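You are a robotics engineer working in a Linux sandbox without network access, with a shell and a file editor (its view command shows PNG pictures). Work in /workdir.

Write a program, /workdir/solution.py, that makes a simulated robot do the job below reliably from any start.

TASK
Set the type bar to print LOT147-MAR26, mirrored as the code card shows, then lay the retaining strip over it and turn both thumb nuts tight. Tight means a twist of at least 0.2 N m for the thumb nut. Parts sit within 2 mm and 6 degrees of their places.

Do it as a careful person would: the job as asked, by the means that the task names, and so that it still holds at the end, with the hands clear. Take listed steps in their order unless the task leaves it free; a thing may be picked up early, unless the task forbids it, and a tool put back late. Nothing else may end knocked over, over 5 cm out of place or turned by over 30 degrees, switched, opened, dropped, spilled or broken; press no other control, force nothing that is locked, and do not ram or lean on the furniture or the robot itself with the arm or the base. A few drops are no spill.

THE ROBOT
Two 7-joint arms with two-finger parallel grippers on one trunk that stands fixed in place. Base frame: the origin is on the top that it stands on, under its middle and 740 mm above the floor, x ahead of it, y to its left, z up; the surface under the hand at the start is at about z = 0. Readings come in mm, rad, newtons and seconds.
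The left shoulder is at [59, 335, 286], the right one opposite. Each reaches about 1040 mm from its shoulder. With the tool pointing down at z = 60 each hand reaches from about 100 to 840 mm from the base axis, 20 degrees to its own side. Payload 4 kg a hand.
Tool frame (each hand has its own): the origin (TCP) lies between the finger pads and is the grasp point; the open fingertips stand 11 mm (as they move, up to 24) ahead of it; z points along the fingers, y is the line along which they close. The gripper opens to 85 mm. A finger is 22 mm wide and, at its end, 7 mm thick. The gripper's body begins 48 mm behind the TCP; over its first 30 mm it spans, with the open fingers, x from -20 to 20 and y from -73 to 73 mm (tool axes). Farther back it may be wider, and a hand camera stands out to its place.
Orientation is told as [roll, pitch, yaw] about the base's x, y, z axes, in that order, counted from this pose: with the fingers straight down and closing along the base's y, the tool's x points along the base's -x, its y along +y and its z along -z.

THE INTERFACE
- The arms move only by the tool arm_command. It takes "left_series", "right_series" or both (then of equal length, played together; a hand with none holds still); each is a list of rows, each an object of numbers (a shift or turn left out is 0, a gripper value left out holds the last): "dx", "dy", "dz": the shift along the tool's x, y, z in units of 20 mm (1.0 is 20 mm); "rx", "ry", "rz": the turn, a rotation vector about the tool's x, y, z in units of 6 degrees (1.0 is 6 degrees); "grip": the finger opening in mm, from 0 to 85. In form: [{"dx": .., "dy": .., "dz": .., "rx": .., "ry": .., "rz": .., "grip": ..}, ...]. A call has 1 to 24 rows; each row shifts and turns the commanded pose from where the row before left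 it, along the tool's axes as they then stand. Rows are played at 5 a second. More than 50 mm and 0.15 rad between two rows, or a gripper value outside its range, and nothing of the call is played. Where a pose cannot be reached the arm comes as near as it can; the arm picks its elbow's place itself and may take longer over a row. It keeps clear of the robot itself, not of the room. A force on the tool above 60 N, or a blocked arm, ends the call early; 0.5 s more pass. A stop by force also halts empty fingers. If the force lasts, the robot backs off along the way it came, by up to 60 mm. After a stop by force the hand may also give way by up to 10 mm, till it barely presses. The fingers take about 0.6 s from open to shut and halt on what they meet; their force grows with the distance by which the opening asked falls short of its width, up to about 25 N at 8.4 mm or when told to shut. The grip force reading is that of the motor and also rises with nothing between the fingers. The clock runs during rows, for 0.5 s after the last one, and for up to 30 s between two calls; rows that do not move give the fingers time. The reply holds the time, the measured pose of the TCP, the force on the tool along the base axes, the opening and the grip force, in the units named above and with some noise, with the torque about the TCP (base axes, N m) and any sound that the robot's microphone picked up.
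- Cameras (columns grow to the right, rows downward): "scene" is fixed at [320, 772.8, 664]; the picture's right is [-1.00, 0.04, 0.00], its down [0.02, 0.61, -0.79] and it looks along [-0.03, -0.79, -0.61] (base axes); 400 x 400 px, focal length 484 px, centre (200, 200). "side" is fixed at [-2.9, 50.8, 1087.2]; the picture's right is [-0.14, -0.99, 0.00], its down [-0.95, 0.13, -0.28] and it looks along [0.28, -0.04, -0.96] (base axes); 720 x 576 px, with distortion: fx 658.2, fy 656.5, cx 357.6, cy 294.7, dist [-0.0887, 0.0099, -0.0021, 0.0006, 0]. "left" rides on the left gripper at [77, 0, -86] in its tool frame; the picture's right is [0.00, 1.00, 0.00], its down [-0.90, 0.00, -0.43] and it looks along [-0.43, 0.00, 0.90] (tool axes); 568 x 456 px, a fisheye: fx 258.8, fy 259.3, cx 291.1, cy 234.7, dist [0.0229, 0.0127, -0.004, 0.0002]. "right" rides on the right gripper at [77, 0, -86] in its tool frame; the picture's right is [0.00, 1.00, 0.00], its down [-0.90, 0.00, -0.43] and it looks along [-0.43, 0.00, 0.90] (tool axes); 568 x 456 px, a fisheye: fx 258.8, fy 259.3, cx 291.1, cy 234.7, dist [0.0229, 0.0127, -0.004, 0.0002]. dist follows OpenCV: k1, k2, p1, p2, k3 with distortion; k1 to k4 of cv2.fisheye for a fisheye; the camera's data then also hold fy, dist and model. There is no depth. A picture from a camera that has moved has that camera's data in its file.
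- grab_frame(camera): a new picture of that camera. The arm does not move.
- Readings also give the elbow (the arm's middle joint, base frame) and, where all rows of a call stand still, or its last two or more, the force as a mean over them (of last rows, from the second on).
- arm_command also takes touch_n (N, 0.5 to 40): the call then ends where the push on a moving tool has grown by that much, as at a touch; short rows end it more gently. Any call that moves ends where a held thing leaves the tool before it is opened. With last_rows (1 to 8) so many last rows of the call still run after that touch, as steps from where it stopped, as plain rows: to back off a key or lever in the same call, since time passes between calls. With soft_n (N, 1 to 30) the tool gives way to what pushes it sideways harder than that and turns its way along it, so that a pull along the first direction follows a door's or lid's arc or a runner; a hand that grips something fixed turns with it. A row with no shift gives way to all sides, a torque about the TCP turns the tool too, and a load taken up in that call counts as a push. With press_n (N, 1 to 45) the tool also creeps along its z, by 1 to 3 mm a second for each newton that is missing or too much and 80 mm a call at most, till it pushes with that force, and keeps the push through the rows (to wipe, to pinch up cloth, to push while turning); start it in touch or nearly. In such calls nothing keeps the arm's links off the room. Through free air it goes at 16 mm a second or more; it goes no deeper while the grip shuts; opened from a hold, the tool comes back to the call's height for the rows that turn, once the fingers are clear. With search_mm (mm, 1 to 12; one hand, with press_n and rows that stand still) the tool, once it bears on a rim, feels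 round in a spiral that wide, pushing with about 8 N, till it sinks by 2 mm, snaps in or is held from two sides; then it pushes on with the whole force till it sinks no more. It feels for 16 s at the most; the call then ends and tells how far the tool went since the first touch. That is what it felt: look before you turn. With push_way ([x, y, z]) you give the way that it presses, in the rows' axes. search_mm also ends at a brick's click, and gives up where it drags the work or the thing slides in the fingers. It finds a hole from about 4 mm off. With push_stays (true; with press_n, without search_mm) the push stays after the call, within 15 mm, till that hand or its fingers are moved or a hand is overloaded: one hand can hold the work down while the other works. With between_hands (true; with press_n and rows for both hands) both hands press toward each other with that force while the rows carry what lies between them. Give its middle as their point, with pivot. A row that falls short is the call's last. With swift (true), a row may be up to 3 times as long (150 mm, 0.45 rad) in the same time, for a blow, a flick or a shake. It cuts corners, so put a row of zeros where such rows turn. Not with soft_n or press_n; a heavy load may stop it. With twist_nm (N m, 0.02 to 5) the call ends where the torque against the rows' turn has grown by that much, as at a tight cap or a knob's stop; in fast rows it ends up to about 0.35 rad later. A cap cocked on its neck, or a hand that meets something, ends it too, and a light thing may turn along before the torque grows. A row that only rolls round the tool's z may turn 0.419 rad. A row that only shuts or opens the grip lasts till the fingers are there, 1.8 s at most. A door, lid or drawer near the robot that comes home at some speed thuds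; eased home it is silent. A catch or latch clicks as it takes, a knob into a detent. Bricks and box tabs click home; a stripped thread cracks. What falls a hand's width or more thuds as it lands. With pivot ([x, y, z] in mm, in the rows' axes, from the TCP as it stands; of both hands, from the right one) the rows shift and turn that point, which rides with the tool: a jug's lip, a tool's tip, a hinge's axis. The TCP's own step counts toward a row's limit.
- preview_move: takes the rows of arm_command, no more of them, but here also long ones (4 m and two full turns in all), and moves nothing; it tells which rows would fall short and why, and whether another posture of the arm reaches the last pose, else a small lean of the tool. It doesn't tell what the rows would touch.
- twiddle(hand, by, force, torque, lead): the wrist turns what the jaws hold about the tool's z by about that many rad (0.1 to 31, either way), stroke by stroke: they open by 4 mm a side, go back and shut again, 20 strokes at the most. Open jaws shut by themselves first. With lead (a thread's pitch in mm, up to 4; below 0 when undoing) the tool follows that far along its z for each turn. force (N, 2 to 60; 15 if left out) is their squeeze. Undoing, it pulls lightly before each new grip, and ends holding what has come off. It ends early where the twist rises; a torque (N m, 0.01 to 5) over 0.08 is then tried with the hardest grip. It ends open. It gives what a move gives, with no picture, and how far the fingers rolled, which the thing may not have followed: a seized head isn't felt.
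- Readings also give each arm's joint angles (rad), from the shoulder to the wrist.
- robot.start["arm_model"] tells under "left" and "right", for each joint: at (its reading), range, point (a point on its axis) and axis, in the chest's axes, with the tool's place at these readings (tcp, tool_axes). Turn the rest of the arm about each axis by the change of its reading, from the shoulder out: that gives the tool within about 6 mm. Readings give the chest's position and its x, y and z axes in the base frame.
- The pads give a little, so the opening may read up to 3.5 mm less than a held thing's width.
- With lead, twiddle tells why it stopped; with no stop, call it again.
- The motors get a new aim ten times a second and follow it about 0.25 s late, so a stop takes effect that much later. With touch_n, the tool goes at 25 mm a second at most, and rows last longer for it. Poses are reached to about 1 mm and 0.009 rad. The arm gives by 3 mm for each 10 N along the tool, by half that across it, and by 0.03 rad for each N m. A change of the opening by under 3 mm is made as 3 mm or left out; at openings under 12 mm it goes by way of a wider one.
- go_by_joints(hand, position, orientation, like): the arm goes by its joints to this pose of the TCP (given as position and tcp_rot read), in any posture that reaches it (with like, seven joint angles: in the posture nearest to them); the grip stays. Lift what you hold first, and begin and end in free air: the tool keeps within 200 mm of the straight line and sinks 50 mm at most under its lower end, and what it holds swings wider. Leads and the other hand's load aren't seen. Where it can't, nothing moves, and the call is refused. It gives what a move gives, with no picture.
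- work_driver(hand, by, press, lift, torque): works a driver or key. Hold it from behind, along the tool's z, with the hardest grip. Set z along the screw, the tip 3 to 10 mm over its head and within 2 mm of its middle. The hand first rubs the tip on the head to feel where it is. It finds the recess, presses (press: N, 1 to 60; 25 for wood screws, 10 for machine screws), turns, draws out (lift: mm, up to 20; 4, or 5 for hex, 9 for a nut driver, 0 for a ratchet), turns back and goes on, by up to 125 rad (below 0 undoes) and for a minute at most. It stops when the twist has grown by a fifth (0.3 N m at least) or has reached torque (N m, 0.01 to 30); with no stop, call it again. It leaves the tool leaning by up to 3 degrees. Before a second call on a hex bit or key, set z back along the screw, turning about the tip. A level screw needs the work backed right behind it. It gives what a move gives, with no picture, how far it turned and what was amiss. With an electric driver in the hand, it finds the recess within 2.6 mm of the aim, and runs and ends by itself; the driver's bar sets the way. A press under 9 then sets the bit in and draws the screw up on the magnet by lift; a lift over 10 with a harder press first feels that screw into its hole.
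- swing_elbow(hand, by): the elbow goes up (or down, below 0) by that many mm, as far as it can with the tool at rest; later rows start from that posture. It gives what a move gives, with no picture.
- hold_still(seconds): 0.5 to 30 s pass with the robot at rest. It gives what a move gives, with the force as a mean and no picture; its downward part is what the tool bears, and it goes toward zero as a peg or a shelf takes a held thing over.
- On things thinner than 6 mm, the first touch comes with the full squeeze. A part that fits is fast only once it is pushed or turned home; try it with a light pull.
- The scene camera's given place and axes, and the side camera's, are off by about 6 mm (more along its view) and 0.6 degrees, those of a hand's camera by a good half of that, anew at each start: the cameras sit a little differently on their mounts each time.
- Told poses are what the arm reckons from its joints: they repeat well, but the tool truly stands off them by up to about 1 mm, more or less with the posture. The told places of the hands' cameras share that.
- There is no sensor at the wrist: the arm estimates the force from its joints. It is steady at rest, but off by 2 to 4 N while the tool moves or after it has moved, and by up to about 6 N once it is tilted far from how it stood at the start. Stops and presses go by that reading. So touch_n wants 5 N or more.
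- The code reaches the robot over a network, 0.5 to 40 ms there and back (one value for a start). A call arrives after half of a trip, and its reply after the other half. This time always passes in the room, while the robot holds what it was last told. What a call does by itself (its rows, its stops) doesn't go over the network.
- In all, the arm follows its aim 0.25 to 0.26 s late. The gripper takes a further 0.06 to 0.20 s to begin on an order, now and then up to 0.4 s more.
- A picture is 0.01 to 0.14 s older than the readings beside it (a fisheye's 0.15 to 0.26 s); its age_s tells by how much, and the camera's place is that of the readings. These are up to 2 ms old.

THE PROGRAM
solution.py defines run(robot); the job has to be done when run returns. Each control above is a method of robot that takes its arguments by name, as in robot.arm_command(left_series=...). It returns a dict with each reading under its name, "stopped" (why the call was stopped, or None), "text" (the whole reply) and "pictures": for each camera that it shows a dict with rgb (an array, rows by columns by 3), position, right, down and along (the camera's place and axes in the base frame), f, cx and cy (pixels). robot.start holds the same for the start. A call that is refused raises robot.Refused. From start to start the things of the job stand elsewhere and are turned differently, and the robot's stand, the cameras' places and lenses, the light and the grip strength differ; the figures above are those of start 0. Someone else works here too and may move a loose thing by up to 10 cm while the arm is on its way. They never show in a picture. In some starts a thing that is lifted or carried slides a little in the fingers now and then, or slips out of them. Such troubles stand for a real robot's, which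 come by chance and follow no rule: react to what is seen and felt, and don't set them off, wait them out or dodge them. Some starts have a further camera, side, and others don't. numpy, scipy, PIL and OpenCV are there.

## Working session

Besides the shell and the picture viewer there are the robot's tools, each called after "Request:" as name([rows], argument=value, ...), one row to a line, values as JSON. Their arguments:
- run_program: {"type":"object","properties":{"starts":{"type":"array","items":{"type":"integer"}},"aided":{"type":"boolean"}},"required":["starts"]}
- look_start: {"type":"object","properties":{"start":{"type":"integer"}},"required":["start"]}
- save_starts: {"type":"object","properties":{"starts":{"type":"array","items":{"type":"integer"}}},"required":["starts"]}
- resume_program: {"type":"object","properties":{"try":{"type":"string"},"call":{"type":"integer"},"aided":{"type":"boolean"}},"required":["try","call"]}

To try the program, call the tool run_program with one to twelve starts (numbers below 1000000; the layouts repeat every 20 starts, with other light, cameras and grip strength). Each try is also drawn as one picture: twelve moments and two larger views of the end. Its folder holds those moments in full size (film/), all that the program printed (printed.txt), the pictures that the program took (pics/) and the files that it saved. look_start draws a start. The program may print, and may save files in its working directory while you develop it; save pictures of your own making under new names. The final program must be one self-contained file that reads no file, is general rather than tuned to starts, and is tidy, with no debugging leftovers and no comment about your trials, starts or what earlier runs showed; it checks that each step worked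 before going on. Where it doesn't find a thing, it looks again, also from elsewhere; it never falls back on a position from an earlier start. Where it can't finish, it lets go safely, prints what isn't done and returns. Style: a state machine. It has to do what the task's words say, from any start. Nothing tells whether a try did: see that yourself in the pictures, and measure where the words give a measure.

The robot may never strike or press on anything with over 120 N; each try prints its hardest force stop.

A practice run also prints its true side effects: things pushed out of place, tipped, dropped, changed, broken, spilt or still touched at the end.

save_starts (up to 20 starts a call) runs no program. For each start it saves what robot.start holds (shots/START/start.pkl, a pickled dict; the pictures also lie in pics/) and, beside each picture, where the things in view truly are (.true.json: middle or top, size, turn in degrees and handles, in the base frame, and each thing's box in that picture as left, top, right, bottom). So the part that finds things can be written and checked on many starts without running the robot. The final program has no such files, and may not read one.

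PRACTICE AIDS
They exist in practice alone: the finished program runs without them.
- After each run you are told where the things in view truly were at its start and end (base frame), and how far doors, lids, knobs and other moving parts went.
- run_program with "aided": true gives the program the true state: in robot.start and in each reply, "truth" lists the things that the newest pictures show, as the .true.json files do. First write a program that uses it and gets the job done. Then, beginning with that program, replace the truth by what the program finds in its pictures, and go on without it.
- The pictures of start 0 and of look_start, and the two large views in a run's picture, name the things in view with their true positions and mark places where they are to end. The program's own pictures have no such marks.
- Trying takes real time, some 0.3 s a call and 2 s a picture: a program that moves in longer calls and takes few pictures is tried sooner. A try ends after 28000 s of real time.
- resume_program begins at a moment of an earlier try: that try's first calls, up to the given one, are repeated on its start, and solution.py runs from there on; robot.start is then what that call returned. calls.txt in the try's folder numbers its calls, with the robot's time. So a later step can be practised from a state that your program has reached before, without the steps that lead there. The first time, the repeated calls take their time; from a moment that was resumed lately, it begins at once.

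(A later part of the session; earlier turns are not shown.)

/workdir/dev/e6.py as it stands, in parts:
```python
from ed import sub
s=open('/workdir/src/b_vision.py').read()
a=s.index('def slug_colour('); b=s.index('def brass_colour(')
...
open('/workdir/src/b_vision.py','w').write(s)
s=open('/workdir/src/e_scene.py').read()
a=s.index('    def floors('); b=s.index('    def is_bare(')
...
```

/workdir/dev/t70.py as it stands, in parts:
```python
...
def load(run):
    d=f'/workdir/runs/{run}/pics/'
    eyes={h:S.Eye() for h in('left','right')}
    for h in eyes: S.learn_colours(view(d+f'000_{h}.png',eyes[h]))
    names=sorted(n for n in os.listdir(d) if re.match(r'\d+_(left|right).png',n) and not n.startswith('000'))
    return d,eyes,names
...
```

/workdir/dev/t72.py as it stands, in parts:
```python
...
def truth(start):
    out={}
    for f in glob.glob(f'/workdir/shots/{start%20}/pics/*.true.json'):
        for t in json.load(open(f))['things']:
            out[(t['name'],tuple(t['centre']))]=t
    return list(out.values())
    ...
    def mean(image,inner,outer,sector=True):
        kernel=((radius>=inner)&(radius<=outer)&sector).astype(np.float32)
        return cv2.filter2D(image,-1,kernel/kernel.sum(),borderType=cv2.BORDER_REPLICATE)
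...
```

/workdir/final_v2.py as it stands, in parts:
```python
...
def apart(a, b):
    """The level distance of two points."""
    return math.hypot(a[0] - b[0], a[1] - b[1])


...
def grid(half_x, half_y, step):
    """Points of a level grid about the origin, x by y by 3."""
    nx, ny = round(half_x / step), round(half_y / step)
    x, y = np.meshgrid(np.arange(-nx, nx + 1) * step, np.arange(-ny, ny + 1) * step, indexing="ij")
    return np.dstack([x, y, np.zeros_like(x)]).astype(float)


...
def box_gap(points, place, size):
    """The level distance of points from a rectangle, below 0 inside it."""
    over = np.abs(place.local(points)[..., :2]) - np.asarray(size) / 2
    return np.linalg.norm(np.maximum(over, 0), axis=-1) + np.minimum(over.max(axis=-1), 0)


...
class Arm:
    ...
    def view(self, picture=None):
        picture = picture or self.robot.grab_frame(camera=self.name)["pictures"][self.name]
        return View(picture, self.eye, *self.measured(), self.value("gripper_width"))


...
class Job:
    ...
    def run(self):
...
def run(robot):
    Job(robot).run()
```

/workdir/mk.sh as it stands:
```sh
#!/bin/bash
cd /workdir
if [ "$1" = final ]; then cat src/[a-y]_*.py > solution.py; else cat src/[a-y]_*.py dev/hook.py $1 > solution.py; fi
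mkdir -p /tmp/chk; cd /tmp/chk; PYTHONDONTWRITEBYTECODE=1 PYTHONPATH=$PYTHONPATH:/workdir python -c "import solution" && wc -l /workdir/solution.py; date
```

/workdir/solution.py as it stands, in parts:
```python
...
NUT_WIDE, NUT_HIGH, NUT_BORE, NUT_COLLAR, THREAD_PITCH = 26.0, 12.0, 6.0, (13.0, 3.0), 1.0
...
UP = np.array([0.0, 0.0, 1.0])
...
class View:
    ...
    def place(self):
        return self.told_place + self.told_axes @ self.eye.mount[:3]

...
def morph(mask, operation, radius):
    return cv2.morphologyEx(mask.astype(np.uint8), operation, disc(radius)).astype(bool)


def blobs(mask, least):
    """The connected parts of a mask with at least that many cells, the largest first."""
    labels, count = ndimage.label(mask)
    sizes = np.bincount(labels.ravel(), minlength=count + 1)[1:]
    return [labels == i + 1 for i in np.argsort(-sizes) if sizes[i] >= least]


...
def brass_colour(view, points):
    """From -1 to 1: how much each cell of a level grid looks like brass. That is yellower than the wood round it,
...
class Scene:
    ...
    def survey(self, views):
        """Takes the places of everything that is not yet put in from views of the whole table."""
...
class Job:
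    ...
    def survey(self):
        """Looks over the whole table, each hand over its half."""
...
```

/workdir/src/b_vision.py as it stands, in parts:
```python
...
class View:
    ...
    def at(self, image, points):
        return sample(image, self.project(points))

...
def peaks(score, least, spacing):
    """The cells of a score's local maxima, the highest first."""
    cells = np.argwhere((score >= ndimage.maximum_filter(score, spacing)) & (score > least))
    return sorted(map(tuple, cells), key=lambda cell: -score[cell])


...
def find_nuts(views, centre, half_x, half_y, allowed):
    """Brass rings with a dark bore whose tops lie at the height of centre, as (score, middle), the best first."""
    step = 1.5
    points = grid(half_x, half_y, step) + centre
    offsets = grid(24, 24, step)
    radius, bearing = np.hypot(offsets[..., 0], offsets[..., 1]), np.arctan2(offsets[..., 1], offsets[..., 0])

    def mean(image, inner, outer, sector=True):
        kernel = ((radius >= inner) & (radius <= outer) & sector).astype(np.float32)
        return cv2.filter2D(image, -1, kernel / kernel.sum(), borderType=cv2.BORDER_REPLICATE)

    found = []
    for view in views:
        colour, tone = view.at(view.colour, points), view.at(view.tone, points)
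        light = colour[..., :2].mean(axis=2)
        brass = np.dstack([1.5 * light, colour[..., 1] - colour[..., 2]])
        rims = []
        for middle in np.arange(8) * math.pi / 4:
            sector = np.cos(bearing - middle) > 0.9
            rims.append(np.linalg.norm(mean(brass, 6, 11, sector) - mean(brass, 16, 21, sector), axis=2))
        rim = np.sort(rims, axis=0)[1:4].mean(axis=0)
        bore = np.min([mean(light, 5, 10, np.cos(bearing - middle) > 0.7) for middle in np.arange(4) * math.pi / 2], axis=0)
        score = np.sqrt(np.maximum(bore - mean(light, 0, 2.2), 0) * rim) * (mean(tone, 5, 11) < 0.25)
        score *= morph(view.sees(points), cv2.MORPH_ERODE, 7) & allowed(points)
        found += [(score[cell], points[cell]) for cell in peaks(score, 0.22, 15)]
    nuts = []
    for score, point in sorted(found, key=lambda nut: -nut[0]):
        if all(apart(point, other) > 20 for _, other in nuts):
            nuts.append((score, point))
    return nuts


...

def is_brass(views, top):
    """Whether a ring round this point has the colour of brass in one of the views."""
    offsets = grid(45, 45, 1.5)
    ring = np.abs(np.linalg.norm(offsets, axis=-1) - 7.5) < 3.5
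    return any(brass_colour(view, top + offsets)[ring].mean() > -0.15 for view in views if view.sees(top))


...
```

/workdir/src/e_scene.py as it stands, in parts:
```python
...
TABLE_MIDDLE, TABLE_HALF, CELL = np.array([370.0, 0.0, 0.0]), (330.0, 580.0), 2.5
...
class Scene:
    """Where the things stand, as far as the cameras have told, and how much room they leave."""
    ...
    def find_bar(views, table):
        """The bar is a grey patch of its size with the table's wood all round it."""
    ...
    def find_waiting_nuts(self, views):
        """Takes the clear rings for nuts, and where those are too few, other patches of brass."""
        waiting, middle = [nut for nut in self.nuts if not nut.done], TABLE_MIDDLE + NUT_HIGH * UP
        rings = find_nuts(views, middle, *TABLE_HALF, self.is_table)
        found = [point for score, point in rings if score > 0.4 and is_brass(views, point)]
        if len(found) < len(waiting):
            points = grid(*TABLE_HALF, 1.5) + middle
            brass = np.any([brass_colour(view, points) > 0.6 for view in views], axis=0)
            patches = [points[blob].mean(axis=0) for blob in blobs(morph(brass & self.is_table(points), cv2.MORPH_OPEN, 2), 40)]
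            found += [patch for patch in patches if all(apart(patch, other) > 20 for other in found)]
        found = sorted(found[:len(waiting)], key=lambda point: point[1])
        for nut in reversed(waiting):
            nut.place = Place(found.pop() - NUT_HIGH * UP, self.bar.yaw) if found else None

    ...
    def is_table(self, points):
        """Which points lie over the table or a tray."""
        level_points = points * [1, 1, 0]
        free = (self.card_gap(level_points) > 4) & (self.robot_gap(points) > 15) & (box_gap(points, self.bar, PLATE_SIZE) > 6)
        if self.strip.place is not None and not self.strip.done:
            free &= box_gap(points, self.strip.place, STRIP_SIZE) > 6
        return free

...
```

```bash
cd /workdir; rm -rf src_bak5; cp -r src src_bak5; python - <<'E'
import re
p='/workdir/src/b_vision.py'; s=open(p).read()
s=s.replace('''    """Brass rings with a dark bore whose tops lie at the height of centre, as (score, middle), the best first."""
''','''    """Brass rings with a dark bore whose tops lie at the height of centre, as (score, middle), the best first.
    A ring that is paler than the wood counts only where it looks like glaring brass."""
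''')
s=s.replace('''        colour, tone = view.at(view.colour, points), view.at(view.tone, points)
        light = colour[..., :2].mean(axis=2)
''','''        colour, paleness = view.at(view.colour, points), mean(view.at(view.tone, points), 5, 11)
        light = colour[..., :2].mean(axis=2)
''')
s=s.replace('''* rim) * (mean(tone, 5, 11) < 0.25)
''','''* rim) * (paleness < 0.65)
''')
s=s.replace('''        found += [(score[cell], points[cell]) for cell in peaks(score, 0.22, 15)]
''','''        found += [(score[cell], points[cell]) for cell in peaks(score, 0.4, 15)
                  if paleness[cell] < 0.25 or is_brass([view], points[cell], -0.3)]
''')
s=s.replace('''def is_brass(views, top):
    """Whether a ring round this point has the colour of brass in one of the views."""''','''def is_brass(views, top, least=-0.15):
    """Whether a ring round this point has at least that much of the colour of brass in one of the views."""''')
s=s.replace("[ring].mean() > -0.15 for view in views","[ring].mean() > least for view in views")
open(p,'w').write(s)
p='/workdir/src/e_scene.py'; s=open(p).read()
old='''        rings = find_nuts(views, middle, *TABLE_HALF, self.is_table)
        found = [point for score, point in rings if score > 0.4 and is_brass(views, point)]
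'''
assert old in s
s=s.replace(old,'''        found = [point for _, point in find_nuts(views, middle, *TABLE_HALF, self.is_table) if is_brass(views, point)]
''')
open(p,'w').write(s)
E
grep -n "find_nuts\|is_brass" src/*.py; cat src/[a-y]_*.py > /tmp/v3.py; diff final_v2.py /tmp/v3.py
cat > dev/t73.py <<'E'
import sys; sys.path.insert(0,'/workdir/dev')
from t72 import *
import time
spec=importlib.util.spec_from_file_location('N','/tmp/v3.py'); N=importlib.util.module_from_spec(spec); sys.modules['N']=N; spec.loader.exec_module(N)
def sight(M,v,top,allowed):
    found=M.find_nuts([v],top,120,120,allowed)
    found=[p for s,p in found if s>max(0.45,0.65*found[0][0])]
    return round(min(S.apart(p,top) for p in found),1) if found else None
def two(run):
    cv2.setNumThreads(1)
    d,eyes,names=load(run)
    th=truth(int(run.split('start')[1]))
    nuts=[np.array([*t['centre'][:2],12.]) for t in th if t['name']=='thumb nut']
    try: bar=S.Scene.find_bar([view(d+n,eyes[n[4:-4]]) for n in names[:4]],S.grid(*S.TABLE_HALF,S.CELL)+S.TABLE_MIDDLE+18*S.UP)
    except Exception: return
    if bar is None: return
    allowed=lambda p:(S.box_gap(p,bar,S.PLATE_SIZE)>6)
    out=[]
    for n in names[12:]:
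        pos=np.array(json.load(open(d+n[:-4]+'.json'))['position'])
        for top in nuts:
            if S.apart(pos,top)<25 and 170<pos[2]<290:
                v=view(d+n,eyes[n[4:-4]],44.)
                out.append((n[:3],sight(S,v,top,allowed),sight(N,v,top,allowed)))
    print(run,[o for o in out if o[1]!=o[2]],len(out),sum(o[1] is not None and o[1]<10 for o in out),sum(o[2] is not None and o[2]<10 for o in out),flush=True)
if __name__=='__main__':
    runs=[r for r in sorted(os.listdir('/workdir/runs')) if int(r[:3]) in(35,36,38,39,52)]
    with Pool(2) as p: p.map(two,runs,1)
E
time PYTHONDONTWRITEBYTECODE=1 OMP_NUM_THREADS=1 SOL=/workdir/final_v2.py timeout 200 python dev/t73.py
```

```text
src/b_vision.py:321:def find_nuts(views, centre, half_x, half_y, allowed):
src/b_vision.py:347:                  if paleness[cell] < 0.25 or is_brass([view], points[cell], -0.3)]
src/b_vision.py:411:def is_brass(views, top, least=-0.15):
src/d_parts.py:217:        found = find_nuts([view], top, 120, 120, scene.is_table)
src/e_scene.py:88:        found = [point for _, point in find_nuts(views, middle, *TABLE_HALF, self.is_table) if is_brass(views, point)]
504c504,505
<     """Brass rings with a dark bore whose tops lie at the height of centre, as (score, middle), the best first."""
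---
>     """Brass rings with a dark bore whose tops lie at the height of centre, as (score, middle), the best first.
>     A ring that is paler than the wood counts only where it looks like glaring brass."""
516c517
<         colour, tone = view.at(view.colour, points), view.at(view.tone, points)
---
>         colour, paleness = view.at(view.colour, points), mean(view.at(view.tone, points), 5, 11)
525c526
<         score = np.sqrt(np.maximum(bore - mean(light, 0, 2.2), 0) * rim) * (mean(tone, 5, 11) < 0.25)
---
>         score = np.sqrt(np.maximum(bore - mean(light, 0, 2.2), 0) * rim) * (paleness < 0.65)
527c528,529
<         found += [(score[cell], points[cell]) for cell in peaks(score, 0.22, 15)]
---
>         found += [(score[cell], points[cell]) for cell in peaks(score, 0.4, 15)
>                   if paleness[cell] < 0.25 or is_brass([view], points[cell], -0.3)]
591,592c593,594
< def is_brass(views, top):
<     """Whether a ring round this point has the colour of brass in one of the views."""
---
> def is_brass(views, top, least=-0.15):
>     """Whether a ring round this point has at least that much of the colour of brass in one of the views."""
595c597
<     return any(brass_colour(view, top + offsets)[ring].mean() > -0.15 for view in views if view.sees(top))
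---
>     return any(brass_colour(view, top + offsets)[ring].mean() > least for view in views if view.sees(top))
1277,1278c1279
<         rings = find_nuts(views, middle, *TABLE_HALF, self.is_table)
<         found = [point for score, point in rings if score > 0.4 and is_brass(views, point)]
---
>         found = [point for _, point in find_nuts(views, middle, *TABLE_HALF, self.is_table) if is_brass(views, point)]
035_start205 [] 2 2 2
035_start207 [] 3 2 2
035_start209 [] 0 0 0
035_start215 [] 1 1 1
035_start225 [] 1 1 1
035_start238 [] 1 1 1
036_start200 [] 1 1 1
036_start201 [] 2 2 2
036_start202 [] 2 2 2
036_start203 [] 2 1 1
036_start204 [] 2 2 2
036_start206 [] 1 1 1
036_start208 [] 2 2 2
036_start210 [] 2 2 2
036_start211 [] 2 2 2
036_start212 [] 2 2 2
036_start213 [] 2 2 2
036_start214 [] 2 2 2
038_start300 [] 1 1 1
038_start301 [] 2 2 2
038_start302 [] 2 2 2
038_start303 [] 2 2 2
038_start304 [] 2 2 2
038_start306 [] 1 1 1
038_start305 [] 2 2 2
038_start308 [] 2 2 2
038_start307 [] 3 2 2
038_start309 [] 0 0 0
039_start310 [] 2 1 1
039_start311 [] 2 2 2
039_start312 [] 2 2 2
039_start313 [] 2 2 2
039_start314 [] 2 2 2
039_start315 [] 1 1 1
039_start316 [] 2 2 2
039_start317 [] 2 2 2
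039_start318 [] 2 2 2
039_start319 [] 1 1 1
052_start320 [] 1 1 1
052_start321 [] 2 2 2
052_start322 [] 2 2 2
052_start323 [] 2 2 2
052_start324 [] 0 0 0
052_start325 [] 2 2 2
052_start326 [] 2 2 2
052_start327 [] 3 2 2
052_start328 [] 2 2 2
052_start329 [] 1 1 1
real	0m34.753s
user	0m55.534s
sys	0m6.521s
```

```bash
cd /workdir; ./mk.sh final; cp solution.py final_v3.py; cat > dev/t74.py <<'E'
import sys; sys.path.insert(0,'/workdir/dev')
from t72 import *
def three(run):
    cv2.setNumThreads(1)
    d,eyes,names=load(run); sc,views=survey(d,eyes,names[:4])
    nuts=[t['centre'] for t in truth(int(run.split('start')[1])) if t['name']=='thumb nut']
    print(run,[n.place and round(min(S.apart(n.place.p,c) for c in nuts),1) for n in sc.nuts],flush=True)
with Pool(2) as p: p.map(three,['052_start324','035_start238','036_start203','022_start104','035_start215','027_start78','012_start24','028_start99'],1)
E
time PYTHONDONTWRITEBYTECODE=1 OMP_NUM_THREADS=1 timeout 120 python dev/t74.py
```

```text
1971 /workdir/solution.py
052_start324 [4.5, 0.5]
035_start238 [1.4, 2.2]
036_start203 [None, 8.1]
022_start104 [6.7, 1.0]
035_start215 [3.5, 4.7]
027_start78 [5.6, 7.0]
012_start24 [4.7, 5.0]
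028_start99 [4.0, 14.1]
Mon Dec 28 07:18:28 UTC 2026
real	0m41.502s
user	1m11.620s
sys	0m4.525s
```

Request:
run_program(starts=[324])

```text
start 324: the program ran to its end; ended at 1383 s after 520 calls; force stops 0; side effects: none; picture: runs/053_start324/film.png
truly, at the start (base frame, mm): letter l slug middle [422.0, -317.0, 21.0], turned -79.0 degrees; letter o slug middle [365.0, -325.0, 21.0], turned -86.0 degrees; letter t slug middle [358.0, 199.0, 21.0], turned 77.0 degrees; figure one slug middle [404.0, 142.0, 21.0], turned -103.0 degrees; figure four slug middle [376.0, -412.0, 21.0], turned -84.0 degrees; figure seven slug middle [369.0, 242.0, 21.0], turned -108.0 degrees; dash slug middle [436.0, 270.0, 21.0], turned -99.0 degrees; letter m slug middle [415.0, 185.0, 21.0], turned -108.0 degrees; letter a slug middle [380.0, 285.0, 21.0], turned -101.0 degrees; letter r slug middle [416.0, -274.0, 21.0], turned 103.0 degrees; figure two slug middle [359.0, -281.0, 21.0], turned 101.0 degrees; figure six slug middle [425.0, 228.0, 21.0], turned -101.0 degrees; retaining strip middle [445.0, -50.0, 16.0], turned -90.0 degrees; thumb nut middle [221.0, 210.0, 6.0], turned -92.0 degrees; thumb nut middle [152.0, -187.0, 6.0], turned -67.0 degrees; type leaflet middle [632.0, -290.0, 133.0], turned -98.0 degrees
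truly, at the end (base frame, mm): letter l slug middle [265.0, -143.0, 39.0], turned -90.0 degrees; letter o slug middle [265.0, -126.0, 39.0], turned -90.0 degrees; letter t slug middle [265.0, -110.0, 39.0], turned -90.0 degrees; figure one slug middle [265.0, -93.0, 39.0], turned -89.0 degrees; figure four slug middle [265.0, -75.0, 39.0], turned -90.0 degrees; figure seven slug middle [265.0, -58.0, 39.0], turned -90.0 degrees; dash slug middle [265.0, -42.0, 39.0], turned -90.0 degrees; letter m slug middle [265.0, -24.0, 39.0], turned -90.0 degrees; letter a slug middle [265.0, -8.0, 39.0], turned -90.0 degrees; letter r slug middle [265.0, 9.0, 39.0], turned -90.0 degrees; figure two slug middle [265.0, 26.0, 39.0], turned -90.0 degrees; figure six slug middle [265.0, 43.0, 39.0], turned -90.0 degrees; retaining strip middle [265.0, -50.0, 38.0], turned -90.0 degrees; thumb nut middle [265.0, 74.0, 48.0], turned -134.0 degrees; thumb nut middle [265.0, -174.0, 48.0], turned -109.0 degrees; letter f slug middle [370.0, -369.0, 21.0], turned -81.0 degrees
the slug 6 has shifted in the fingers
Done: the type is set and clamped.
```

```bash
cd /workdir; python - <<'E'
p='/workdir/src/e_scene.py'; s=open(p).read()
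old=s[s.index('        """Takes the clear rings for nuts'):s.index('        found = sorted(found[:len(waiting)]')]
new='''        """Takes the clear rings for nuts, and where those are too few, other patches of brass and then the dull rings."""
        waiting, middle = [nut for nut in self.nuts if not nut.done], TABLE_MIDDLE + NUT_HIGH * UP
        rings = [point for _, point in find_nuts(views, middle, *TABLE_HALF, self.is_table)]
        found = [ring for ring in rings if is_brass(views, ring)]
        if len(found) < len(waiting):
            points = grid(*TABLE_HALF, 1.5) + middle
            brass = np.any([brass_colour(view, points) > 0.6 for view in views], axis=0)
            patches = [points[blob].mean(axis=0) for blob in blobs(morph(brass & self.is_table(points), cv2.MORPH_OPEN, 2), 40)]
            found += [patch for patch in patches if all(apart(patch, other) > 20 for other in found)]
            found += [ring for ring in rings if is_brass(views, ring, -0.3) and all(apart(ring, other) > 30 for other in found)]
'''
s=s.replace(old,new); open(p,'w').write(s)
E
./mk.sh final; diff final_v3.py solution.py; cp solution.py final_v3.py; PYTHONDONTWRITEBYTECODE=1 OMP_NUM_THREADS=1 timeout 120 python dev/t74.py
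```

```text
1973 /workdir/solution.py
1277c1277
<         """Takes the clear rings for nuts, and where those are too few, other patches of brass."""
---
>         """Takes the clear rings for nuts, and where those are too few, other patches of brass and then the dull rings."""
1279c1279,1280
<         found = [point for _, point in find_nuts(views, middle, *TABLE_HALF, self.is_table) if is_brass(views, point)]
---
>         rings = [point for _, point in find_nuts(views, middle, *TABLE_HALF, self.is_table)]
>         found = [ring for ring in rings if is_brass(views, ring)]
1284a1286
>             found += [ring for ring in rings if is_brass(views, ring, -0.3) and all(apart(ring, other) > 30 for other in found)]
052_start324 [4.5, 0.5]
035_start238 [1.4, 2.2]
036_start203 [8.1, 8.5]
022_start104 [6.7, 1.0]
035_start215 [3.5, 4.7]
027_start78 [5.6, 7.0]
028_start99 [4.0, 14.1]
012_start24 [4.7, 5.0]
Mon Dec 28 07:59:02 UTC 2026
```

View /workdir/runs/053_start324/film.png

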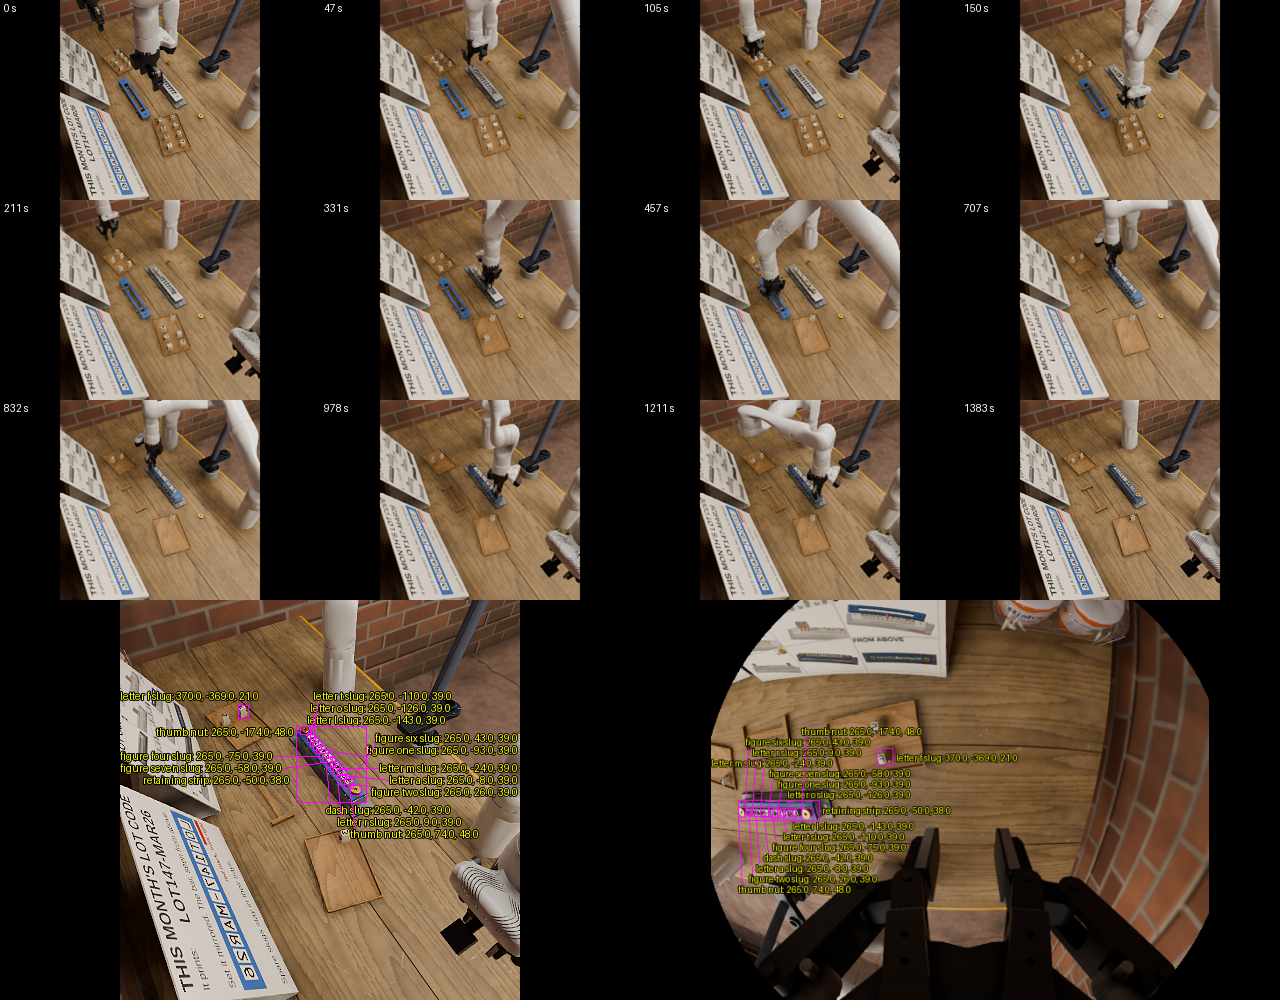

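Request:
run_program(starts=[330,331,332,333,334,335,336,337,338,339])

```text
start 330: the program ran to its end; ended at 1422 s after 531 calls; force stops 0; side effects: none; picture: runs/054_start330/film.png
truly, at the start (base frame, mm): letter l slug middle [370.0, -304.0, 21.0], turned -98.0 degrees; letter o slug middle [313.0, -293.0, 21.0], turned -105.0 degrees; letter t slug middle [320.0, 250.0, 21.0], turned 62.0 degrees; figure one slug middle [350.0, 184.0, 21.0], turned -118.0 degrees; figure four slug middle [296.0, -380.0, 21.0], turned -103.0 degrees; figure seven slug middle [342.0, 289.0, 21.0], turned -123.0 degrees; dash slug middle [414.0, 300.0, 21.0], turned -114.0 degrees; letter m slug middle [371.0, 223.0, 21.0], turned -123.0 degrees; letter a slug middle [363.0, 328.0, 21.0], turned -116.0 degrees; letter r slug middle [378.0, -261.0, 21.0], turned 84.0 degrees; figure two slug middle [321.0, -250.0, 21.0], turned 82.0 degrees; figure six slug middle [392.0, 261.0, 21.0], turned -116.0 degrees; retaining strip middle [445.0, -50.0, 16.0], turned -90.0 degrees; thumb nut middle [323.0, -43.0, 6.0], turned -27.0 degrees; thumb nut middle [347.0, -147.0, 6.0], turned -161.0 degrees; type leaflet middle [665.0, -305.0, 133.0], turned -81.0 degrees
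truly, at the end (base frame, mm): letter l slug middle [265.0, -143.0, 39.0], turned -90.0 degrees; letter o slug middle [265.0, -126.0, 39.0], turned -90.0 degrees; letter t slug middle [265.0, -110.0, 39.0], turned -90.0 degrees; figure one slug middle [265.0, -93.0, 39.0], turned -90.0 degrees; figure four slug middle [265.0, -76.0, 39.0], turned -90.0 degrees; figure seven slug middle [265.0, -59.0, 39.0], turned -90.0 degrees; dash slug middle [265.0, -41.0, 39.0], turned -90.0 degrees; letter m slug middle [265.0, -25.0, 39.0], turned -90.0 degrees; letter a slug middle [265.0, -8.0, 39.0], turned -89.0 degrees; letter r slug middle [265.0, 9.0, 39.0], turned -91.0 degrees; figure two slug middle [265.0, 27.0, 39.0], turned -90.0 degrees; figure six slug middle [265.0, 43.0, 39.0], turned -90.0 degrees; retaining strip middle [265.0, -50.0, 38.0], turned -90.0 degrees; thumb nut middle [265.0, 74.0, 48.0], turned -123.0 degrees; thumb nut middle [265.0, -174.0, 48.0], turned 167.0 degrees; figure five slug middle [362.0, -348.0, 21.0], turned -105.0 degrees
the slug 6 has shifted in the fingers
Done: the type is set and clamped.

start 331: the program ran to its end; ended at 1292 s after 487 calls; force stops 0; side effects: none; picture: runs/054_start331/film.png
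truly, at the start (base frame, mm): letter l slug middle [418.0, -326.0, 21.0], turned -79.0 degrees; letter o slug middle [361.0, -333.0, 21.0], turned -86.0 degrees; letter t slug middle [290.0, 232.0, 21.0], turned 102.0 degrees; figure one slug middle [355.0, 201.0, 21.0], turned -78.0 degrees; figure four slug middle [373.0, -421.0, 21.0], turned -84.0 degrees; figure seven slug middle [281.0, 275.0, 21.0], turned -83.0 degrees; dash slug middle [329.0, 330.0, 21.0], turned -74.0 degrees; letter m slug middle [347.0, 244.0, 21.0], turned -83.0 degrees; letter a slug middle [272.0, 318.0, 21.0], turned -76.0 degrees; letter r slug middle [412.0, -282.0, 21.0], turned 103.0 degrees; figure two slug middle [355.0, -290.0, 21.0], turned 101.0 degrees; figure six slug middle [338.0, 287.0, 21.0], turned -76.0 degrees; retaining strip middle [445.0, -50.0, 16.0], turned -90.0 degrees; thumb nut middle [342.0, -92.0, 6.0], turned 138.0 degrees; thumb nut middle [365.0, -2.0, 6.0], turned -121.0 degrees; type leaflet middle [620.0, -330.0, 133.0], turned -96.0 degrees
truly, at the end (base frame, mm): letter l slug middle [265.0, -144.0, 39.0], turned -90.0 degrees; letter o slug middle [265.0, -126.0, 39.0], turned -90.0 degrees; letter t slug middle [265.0, -110.0, 39.0], turned -90.0 degrees; figure one slug middle [265.0, -93.0, 39.0], turned -90.0 degrees; figure four slug middle [265.0, -76.0, 39.0], turned -89.0 degrees; figure seven slug middle [265.0, -59.0, 39.0], turned -89.0 degrees; dash slug middle [265.0, -42.0, 39.0], turned -90.0 degrees; letter m slug middle [265.0, -24.0, 39.0], turned -90.0 degrees; letter a slug middle [265.0, -7.0, 39.0], turned -90.0 degrees; letter r slug middle [265.0, 9.0, 39.0], turned -90.0 degrees; figure two slug middle [265.0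, 26.0, 39.0], turned -90.0 degrees; figure six slug middle [265.0, 43.0, 39.0], turned -90.0 degrees; retaining strip middle [265.0, -50.0, 38.0], turned -90.0 degrees; thumb nut middle [265.0, -174.0, 48.0], turned 108.0 degrees; thumb nut middle [265.0, 74.0, 48.0], turned -150.0 degrees; letter f slug middle [367.0, -377.0, 21.0], turned -81.0 degrees
Done: the type is set and clamped.

start 332: the program ran to its end; ended at 1514 s after 580 calls; force stops 0; side effects: none; picture: runs/054_start332/film.png
truly, at the start (base frame, mm): letter l slug middle [431.0, -296.0, 21.0], turned -103.0 degrees; letter o slug middle [375.0, -280.0, 21.0], turned -110.0 degrees; letter t slug middle [371.0, 206.0, 21.0], turned 92.0 degrees; figure one slug middle [429.0, 163.0, 21.0], turned -88.0 degrees; figure four slug middle [352.0, -365.0, 21.0], turned -108.0 degrees; figure seven slug middle [371.0, 250.0, 21.0], turned -93.0 degrees; dash slug middle [428.0, 295.0, 21.0], turned -84.0 degrees; letter m slug middle [429.0, 207.0, 21.0], turned -93.0 degrees; letter a slug middle [370.0, 294.0, 21.0], turned -86.0 degrees; letter r slug middle [443.0, -253.0, 21.0], turned 79.0 degrees; figure two slug middle [387.0, -238.0, 21.0], turned 77.0 degrees; figure six slug middle [429.0, 251.0, 21.0], turned -86.0 degrees; retaining strip middle [445.0, -50.0, 16.0], turned -90.0 degrees; thumb nut middle [264.0, 224.0, 6.0], turned 88.0 degrees; thumb nut middle [317.0, 39.0, 6.0], turned 52.0 degrees; type leaflet middle [633.0, -310.0, 133.0], turned -81.0 degrees
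truly, at the end (base frame, mm): letter l slug middle [265.0, -143.0, 39.0], turned -90.0 degrees; letter o slug middle [265.0, -126.0, 39.0], turned -90.0 degrees; letter t slug middle [265.0, -110.0, 39.0], turned -90.0 degrees; figure one slug middle [265.0, -93.0, 39.0], turned -90.0 degrees; figure four slug middle [265.0, -75.0, 39.0], turned -90.0 degrees; figure seven slug middle [265.0, -58.0, 39.0], turned -90.0 degrees; dash slug middle [265.0, -42.0, 39.0], turned -90.0 degrees; letter m slug middle [265.0, -24.0, 39.0], turned -90.0 degrees; letter a slug middle [265.0, -8.0, 39.0], turned -90.0 degrees; letter r slug middle [265.0, 10.0, 39.0], turned -90.0 degrees; figure two slug middle [265.0, 26.0, 39.0], turned -90.0 degrees; figure six slug middle [265.0, 43.0, 39.0], turned -90.0 degrees; retaining strip middle [265.0, -49.0, 38.0], turned -90.0 degrees; thumb nut middle [265.0, 74.0, 48.0], turned 41.0 degrees; thumb nut middle [265.0, -174.0, 48.0], turned -52.0 degrees; figure five slug middle [419.0, -338.0, 21.0], turned -110.0 degrees
the slug 7 has shifted in the fingers
the left hand was stopped: stopped in row 8 (left hand): the held thing left the tool; the commanded pose is now the measured one
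the slug M has shifted in the fingers
Done: the type is set and clamped.

start 333: the program ran to its end; ended at 1386 s after 502 calls; force stops 0; side effects: none; picture: runs/054_start333/film.png
truly, at the start (base frame, mm): letter l slug middle [394.0, -314.0, 21.0], turned -56.0 degrees; letter o slug middle [344.0, -344.0, 21.0], turned -63.0 degrees; letter t slug middle [308.0, 235.0, 21.0], turned 83.0 degrees; figure one slug middle [359.0, 183.0, 21.0], turned -97.0 degrees; figure four slug middle [390.0, -419.0, 21.0], turned -61.0 degrees; figure seven slug middle [314.0, 279.0, 21.0], turned -102.0 degrees; dash slug middle [377.0, 314.0, 21.0], turned -93.0 degrees; letter m slug middle [365.0, 227.0, 21.0], turned -102.0 degrees; letter a slug middle [320.0, 322.0, 21.0], turned -95.0 degrees; letter r slug middle [371.0, -276.0, 21.0], turned 126.0 degrees; figure two slug middle [321.0, -306.0, 21.0], turned 124.0 degrees; figure six slug middle [371.0, 271.0, 21.0], turned -95.0 degrees; retaining strip middle [445.0, -50.0, 16.0], turned -90.0 degrees; thumb nut middle [529.0, 74.0, 6.0], turned 169.0 degrees; thumb nut middle [466.0, 133.0, 6.0], turned 7.0 degrees; type leaflet middle [624.0, -332.0, 133.0], turned -92.0 degrees
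truly, at the end (base frame, mm): letter l slug middle [265.0, -143.0, 39.0], turned -90.0 degrees; letter o slug middle [265.0, -126.0, 39.0], turned -90.0 degrees; letter t slug middle [265.0, -110.0, 39.0], turned -90.0 degrees; figure one slug middle [265.0, -93.0, 39.0], turned -89.0 degrees; figure four slug middle [265.0, -75.0, 39.0], turned -89.0 degrees; figure seven slug middle [265.0, -59.0, 39.0], turned -91.0 degrees; dash slug middle [265.0, -42.0, 39.0], turned -90.0 degrees; letter m slug middle [265.0, -24.0, 39.0], turned -90.0 degrees; letter a slug middle [265.0, -8.0, 39.0], turned -89.0 degrees; letter r slug middle [265.0, 9.0, 39.0], turned -91.0 degrees; figure two slug middle [265.0, 26.0, 39.0], turned -90.0 degrees; figure six slug middle [265.0, 43.0, 39.0], turned -90.0 degrees; retaining strip middle [265.0, -50.0, 38.0], turned -90.0 degrees; thumb nut middle [265.0, -174.0, 48.0], turned 130.0 degrees; thumb nut middle [265.0, 74.0, 48.0], turned -40.0 degrees; letter f slug middle [367.0, -381.0, 21.0], turned -58.0 degrees
Done: the type is set and clamped.

start 334: the program ran to its end; ended at 1526 s after 559 calls; force stops 0; side effects: none; picture: runs/054_start334/film.png
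truly, at the start (base frame, mm): letter l slug middle [281.0, -305.0, 21.0], turned -81.0 degrees; letter o slug middle [223.0, -311.0, 21.0], turned -88.0 degrees; letter t slug middle [345.0, 181.0, 21.0], turned 101.0 degrees; figure one slug middle [410.0, 148.0, 21.0], turned -79.0 degrees; figure four slug middle [233.0, -398.0, 21.0], turned -86.0 degrees; figure seven slug middle [338.0, 225.0, 21.0], turned -84.0 degrees; dash slug middle [387.0, 278.0, 21.0], turned -75.0 degrees; letter m slug middle [402.0, 191.0, 21.0], turned -84.0 degrees; letter a slug middle [330.0, 268.0, 21.0], turned -77.0 degrees; letter r slug middle [276.0, -261.0, 21.0], turned 101.0 degrees; figure two slug middle [218.0, -267.0, 21.0], turned 99.0 degrees; figure six slug middle [395.0, 234.0, 21.0], turned -77.0 degrees; retaining strip middle [395.0, -50.0, 16.0], turned -90.0 degrees; thumb nut middle [110.0, 56.0, 6.0], turned 33.0 degrees; thumb nut middle [336.0, -184.0, 6.0], turned -116.0 degrees; type leaflet middle [628.0, -294.0, 133.0], turned -83.0 degrees
truly, at the end (base frame, mm): letter l slug middle [215.0, -144.0, 39.0], turned -90.0 degrees; letter o slug middle [215.0, -126.0, 39.0], turned -90.0 degrees; letter t slug middle [215.0, -110.0, 39.0], turned -90.0 degrees; figure one slug middle [215.0, -93.0, 39.0], turned -89.0 degrees; figure four slug middle [215.0, -76.0, 39.0], turned -90.0 degrees; figure seven slug middle [215.0, -58.0, 39.0], turned -90.0 degrees; dash slug middle [215.0, -41.0, 39.0], turned -90.0 degrees; letter m slug middle [215.0, -25.0, 39.0], turned -90.0 degrees; letter a slug middle [215.0, -7.0, 39.0], turned -91.0 degrees; letter r slug middle [215.0, 10.0, 39.0], turned -90.0 degrees; figure two slug middle [215.0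, 26.0, 39.0], turned -90.0 degrees; figure six slug middle [215.0, 43.0, 39.0], turned -91.0 degrees; retaining strip middle [215.0, -50.0, 38.0], turned -90.0 degrees; thumb nut middle [215.0, 74.0, 48.0], turned -32.0 degrees; thumb nut middle [215.0, -174.0, 48.0], turned -150.0 degrees; figure five slug middle [286.0, -348.0, 21.0], turned -88.0 degrees
the slug O has shifted in the fingers
Done: the type is set and clamped.

start 335: the program ran to its end; ended at 1420 s after 522 calls; force stops 0; side effects: none; picture: runs/054_start335/film.png
truly, at the start (base frame, mm): letter l slug middle [283.0, -347.0, 21.0], turned -92.0 degrees; letter o slug middle [225.0, -342.0, 21.0], turned -99.0 degrees; letter t slug middle [309.0, 190.0, 21.0], turned 89.0 degrees; figure one slug middle [366.0, 144.0, 21.0], turned -91.0 degrees; figure four slug middle [217.0, -429.0, 21.0], turned -97.0 degrees; figure seven slug middle [311.0, 234.0, 21.0], turned -96.0 degrees; dash slug middle [370.0, 276.0, 21.0], turned -87.0 degrees; letter m slug middle [367.0, 188.0, 21.0], turned -96.0 degrees; letter a slug middle [312.0, 278.0, 21.0], turned -89.0 degrees; letter r slug middle [286.0, -303.0, 21.0], turned 90.0 degrees; figure two slug middle [229.0, -298.0, 21.0], turned 88.0 degrees; figure six slug middle [369.0, 232.0, 21.0], turned -89.0 degrees; retaining strip middle [395.0, -50.0, 16.0], turned -90.0 degrees; thumb nut middle [460.0, -12.0, 6.0], turned -125.0 degrees; thumb nut middle [285.0, -109.0, 6.0], turned 68.0 degrees; type leaflet middle [648.0, -286.0, 133.0], turned -95.0 degrees
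truly, at the end (base frame, mm): letter l slug middle [215.0, -144.0, 39.0], turned -90.0 degrees; letter o slug middle [215.0, -127.0, 39.0], turned -90.0 degrees; letter t slug middle [215.0, -110.0, 39.0], turned -90.0 degrees; figure one slug middle [215.0, -93.0, 39.0], turned -90.0 degrees; figure four slug middle [215.0, -76.0, 39.0], turned -89.0 degrees; figure seven slug middle [215.0, -58.0, 39.0], turned -90.0 degrees; dash slug middle [215.0, -42.0, 39.0], turned -90.0 degrees; letter m slug middle [215.0, -25.0, 39.0], turned -90.0 degrees; letter a slug middle [215.0, -8.0, 39.0], turned -89.0 degrees; letter r slug middle [215.0, 10.0, 39.0], turned -90.0 degrees; figure two slug middle [215.0, 27.0, 39.0], turned -89.0 degrees; figure six slug middle [215.0, 43.0, 39.0], turned -90.0 degrees; retaining strip middle [215.0, -51.0, 38.0], turned -90.0 degrees; thumb nut middle [215.0, 74.0, 48.0], turned -76.0 degrees; thumb nut middle [215.0, -174.0, 48.0], turned -5.0 degrees; figure five slug middle [279.0, -391.0, 21.0], turned -99.0 degrees
Done: the type is set and clamped.

start 336: the program ran to its end; ended at 1532 s after 561 calls; force stops 0; side effects: none; picture: runs/054_start336/film.png
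truly, at the start (base frame, mm): letter l slug middle [264.0, -249.0, 21.0], turned -75.0 degrees; letter o slug middle [208.0, -262.0, 21.0], turned -82.0 degrees; letter t slug middle [297.0, 245.0, 21.0], turned 87.0 degrees; figure one slug middle [352.0, 196.0, 21.0], turned -93.0 degrees; figure four slug middle [227.0, -348.0, 21.0], turned -80.0 degrees; figure seven slug middle [301.0, 288.0, 21.0], turned -98.0 degrees; dash slug middle [362.0, 328.0, 21.0], turned -89.0 degrees; letter m slug middle [355.0, 240.0, 21.0], turned -98.0 degrees; letter a slug middle [304.0, 332.0, 21.0], turned -91.0 degrees; letter r slug middle [255.0, -206.0, 21.0], turned 107.0 degrees; figure two slug middle [198.0, -219.0, 21.0], turned 105.0 degrees; figure six slug middle [358.0, 284.0, 21.0], turned -91.0 degrees; retaining strip middle [345.0, 0.0, 16.0], turned -90.0 degrees; thumb nut middle [169.0, 223.0, 6.0], turned -84.0 degrees; thumb nut middle [269.0, -133.0, 6.0], turned -68.0 degrees; type leaflet middle [529.0, -253.0, 133.0], turned -88.0 degrees
truly, at the end (base frame, mm): letter l slug middle [165.0, -94.0, 39.0], turned -90.0 degrees; letter o slug middle [165.0, -76.0, 39.0], turned -91.0 degrees; letter t slug middle [165.0, -60.0, 39.0], turned -90.0 degrees; figure one slug middle [165.0, -43.0, 39.0], turned -90.0 degrees; figure four slug middle [165.0, -26.0, 39.0], turned -90.0 degrees; figure seven slug middle [165.0, -8.0, 39.0], turned -90.0 degrees; dash slug middle [165.0, 8.0, 39.0], turned -90.0 degrees; letter m slug middle [165.0, 26.0, 39.0], turned -90.0 degrees; letter a slug middle [165.0, 42.0, 39.0], turned -90.0 degrees; letter r slug middle [165.0, 59.0, 39.0], turned -90.0 degrees; figure two slug middle [165.0, 76.0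, 39.0], turned -91.0 degrees; figure six slug middle [165.0, 93.0, 39.0], turned -90.0 degrees; retaining strip middle [165.0, 0.0, 38.0], turned -90.0 degrees; thumb nut middle [165.0, 124.0, 48.0], turned -59.0 degrees; thumb nut middle [165.0, -124.0, 48.0], turned -101.0 degrees; four pack middle [605.0, -620.0, 51.0], turned -90.0 degrees
the slug L has shifted in the fingers
the slug 2 has shifted in the fingers
Done: the type is set and clamped.

start 337: the program ran to its end; ended at 1367 s after 504 calls; force stops 0; side effects: none; picture: runs/054_start337/film.png
truly, at the start (base frame, mm): letter l slug middle [396.0, -327.0, 21.0], turned -72.0 degrees; letter o slug middle [341.0, -342.0, 21.0], turned -79.0 degrees; letter t slug middle [278.0, 203.0, 21.0], turned 106.0 degrees; figure one slug middle [346.0, 175.0, 21.0], turned -74.0 degrees; figure four slug middle [364.0, -427.0, 21.0], turned -77.0 degrees; figure seven slug middle [267.0, 246.0, 21.0], turned -79.0 degrees; dash slug middle [312.0, 303.0, 21.0], turned -70.0 degrees; letter m slug middle [334.0, 218.0, 21.0], turned -79.0 degrees; letter a slug middle [256.0, 288.0, 21.0], turned -72.0 degrees; letter r slug middle [385.0, -284.0, 21.0], turned 110.0 degrees; figure two slug middle [329.0, -300.0, 21.0], turned 108.0 degrees; figure six slug middle [323.0, 260.0, 21.0], turned -72.0 degrees; retaining strip middle [445.0, -50.0, 16.0], turned -90.0 degrees; thumb nut middle [372.0, 78.0, 6.0], turned 166.0 degrees; thumb nut middle [515.0, -327.0, 6.0], turned -42.0 degrees; type leaflet middle [689.0, -305.0, 133.0], turned -94.0 degrees
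truly, at the end (base frame, mm): letter l slug middle [265.0, -144.0, 39.0], turned -90.0 degrees; letter o slug middle [265.0, -126.0, 39.0], turned -90.0 degrees; letter t slug middle [265.0, -110.0, 39.0], turned -90.0 degrees; figure one slug middle [265.0, -93.0, 39.0], turned -90.0 degrees; figure four slug middle [265.0, -75.0, 39.0], turned -90.0 degrees; figure seven slug middle [265.0, -59.0, 39.0], turned -89.0 degrees; dash slug middle [265.0, -42.0, 39.0], turned -90.0 degrees; letter m slug middle [265.0, -25.0, 39.0], turned -91.0 degrees; letter a slug middle [265.0, -7.0, 39.0], turned -90.0 degrees; letter r slug middle [265.0, 10.0, 39.0], turned -90.0 degrees; figure two slug middle [265.0, 26.0, 39.0], turned -90.0 degrees; figure six slug middle [265.0, 44.0, 39.0], turned -90.0 degrees; retaining strip middle [266.0, -50.0, 38.0], turned -90.0 degrees; thumb nut middle [265.0, 74.0, 48.0], turned 127.0 degrees; thumb nut middle [265.0, -174.0, 48.0], turned -81.0 degrees; letter f slug middle [352.0, -385.0, 21.0], turned -74.0 degrees
Done: the type is set and clamped.

start 338: the program ran to its end; ended at 1348 s after 527 calls; force stops 0; side effects: none; picture: runs/054_start338/film.png
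truly, at the start (base frame, mm): letter l slug middle [339.0, -234.0, 21.0], turned -65.0 degrees; letter o slug middle [285.0, -255.0, 21.0], turned -72.0 degrees; letter t slug middle [381.0, 280.0, 21.0], turned 91.0 degrees; figure one slug middle [439.0, 236.0, 21.0], turned -89.0 degrees; figure four slug middle [318.0, -337.0, 21.0], turned -70.0 degrees; figure seven slug middle [381.0, 324.0, 21.0], turned -94.0 degrees; dash slug middle [439.0, 368.0, 21.0], turned -85.0 degrees; letter m slug middle [439.0, 280.0, 21.0], turned -94.0 degrees; letter a slug middle [381.0, 368.0, 21.0], turned -87.0 degrees; letter r slug middle [322.0, -193.0, 21.0], turned 117.0 degrees; figure two slug middle [268.0, -215.0, 21.0], turned 115.0 degrees; figure six slug middle [439.0, 324.0, 21.0], turned -87.0 degrees; retaining strip middle [445.0, 50.0, 16.0], turned -90.0 degrees; thumb nut middle [287.0, 280.0, 6.0], turned -137.0 degrees; thumb nut middle [342.0, 110.0, 6.0], turned -165.0 degrees; type leaflet middle [638.0, -197.0, 133.0], turned -94.0 degrees
truly, at the end (base frame, mm): letter l slug middle [265.0, -44.0, 39.0], turned -90.0 degrees; letter o slug middle [265.0, -26.0, 39.0], turned -90.0 degrees; letter t slug middle [265.0, -9.0, 39.0], turned -90.0 degrees; figure one slug middle [265.0, 8.0, 39.0], turned -90.0 degrees; figure four slug middle [265.0, 25.0, 39.0], turned -90.0 degrees; figure seven slug middle [265.0, 41.0, 39.0], turned -90.0 degrees; dash slug middle [265.0, 58.0, 39.0], turned -90.0 degrees; letter m slug middle [265.0, 76.0, 39.0], turned -90.0 degrees; letter a slug middle [265.0, 92.0, 39.0], turned -90.0 degrees; letter r slug middle [265.0, 109.0, 39.0], turned -90.0 degrees; figure two slug middle [265.0, 126.0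, 39.0], turned -90.0 degrees; figure six slug middle [265.0, 143.0, 39.0], turned -90.0 degrees; retaining strip middle [266.0, 50.0, 38.0], turned -90.0 degrees; thumb nut middle [265.0, 174.0, 48.0], turned 115.0 degrees; thumb nut middle [265.0, -74.0, 48.0], turned 148.0 degrees; type tray middle [410.0, 302.0, 5.0], turned -90.0 degrees
the slug T has shifted in the fingers
the slug R has shifted in the fingers
Done: the type is set and clamped.

start 339: the program ran to its end; ended at 1394 s after 514 calls; force stops 0; side effects: none; picture: runs/054_start339/film.png
truly, at the start (base frame, mm): letter l slug middle [275.0, -312.0, 21.0], turned -50.0 degrees; letter o slug middle [228.0, -346.0, 21.0], turned -57.0 degrees; letter t slug middle [341.0, 187.0, 21.0], turned 84.0 degrees; figure one slug middle [393.0, 136.0, 21.0], turned -96.0 degrees; figure four slug middle [280.0, -417.0, 21.0], turned -55.0 degrees; figure seven slug middle [347.0, 231.0, 21.0], turned -101.0 degrees; dash slug middle [410.0, 267.0, 21.0], turned -92.0 degrees; letter m slug middle [399.0, 179.0, 21.0], turned -101.0 degrees; letter a slug middle [352.0, 274.0, 21.0], turned -94.0 degrees; letter r slug middle [248.0, -276.0, 21.0], turned 132.0 degrees; figure two slug middle [202.0, -311.0, 21.0], turned 130.0 degrees; figure six slug middle [404.0, 223.0, 21.0], turned -94.0 degrees; retaining strip middle [395.0, -50.0, 16.0], turned -90.0 degrees; thumb nut middle [458.0, -11.0, 6.0], turned 149.0 degrees; thumb nut middle [212.0, 145.0, 6.0], turned -88.0 degrees; type leaflet middle [595.0, -313.0, 133.0], turned -73.0 degrees
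truly, at the end (base frame, mm): letter l slug middle [215.0, -143.0, 39.0], turned -89.0 degrees; letter o slug middle [215.0, -127.0, 39.0], turned -90.0 degrees; letter t slug middle [215.0, -110.0, 39.0], turned -90.0 degrees; figure one slug middle [215.0, -93.0, 39.0], turned -89.0 degrees; figure four slug middle [215.0, -75.0, 39.0], turned -89.0 degrees; figure seven slug middle [215.0, -58.0, 39.0], turned -91.0 degrees; dash slug middle [215.0, -42.0, 39.0], turned -90.0 degrees; letter m slug middle [215.0, -25.0, 39.0], turned -90.0 degrees; letter a slug middle [215.0, -8.0, 39.0], turned -90.0 degrees; letter r slug middle [215.0, 9.0, 39.0], turned -90.0 degrees; figure two slug middle [215.0, 26.0, 39.0], turned -90.0 degrees; figure six slug middle [215.0, 43.0, 39.0], turned -91.0 degrees; retaining strip middle [215.0, -51.0, 38.0], turned -90.0 degrees; thumb nut middle [215.0, -174.0, 48.0], turned -126.0 degrees; thumb nut middle [215.0, 74.0, 48.0], turned -93.0 degrees; letter f slug middle [254.0, -382.0, 21.0], turned -52.0 degrees
Done: the type is set and clamped.
```

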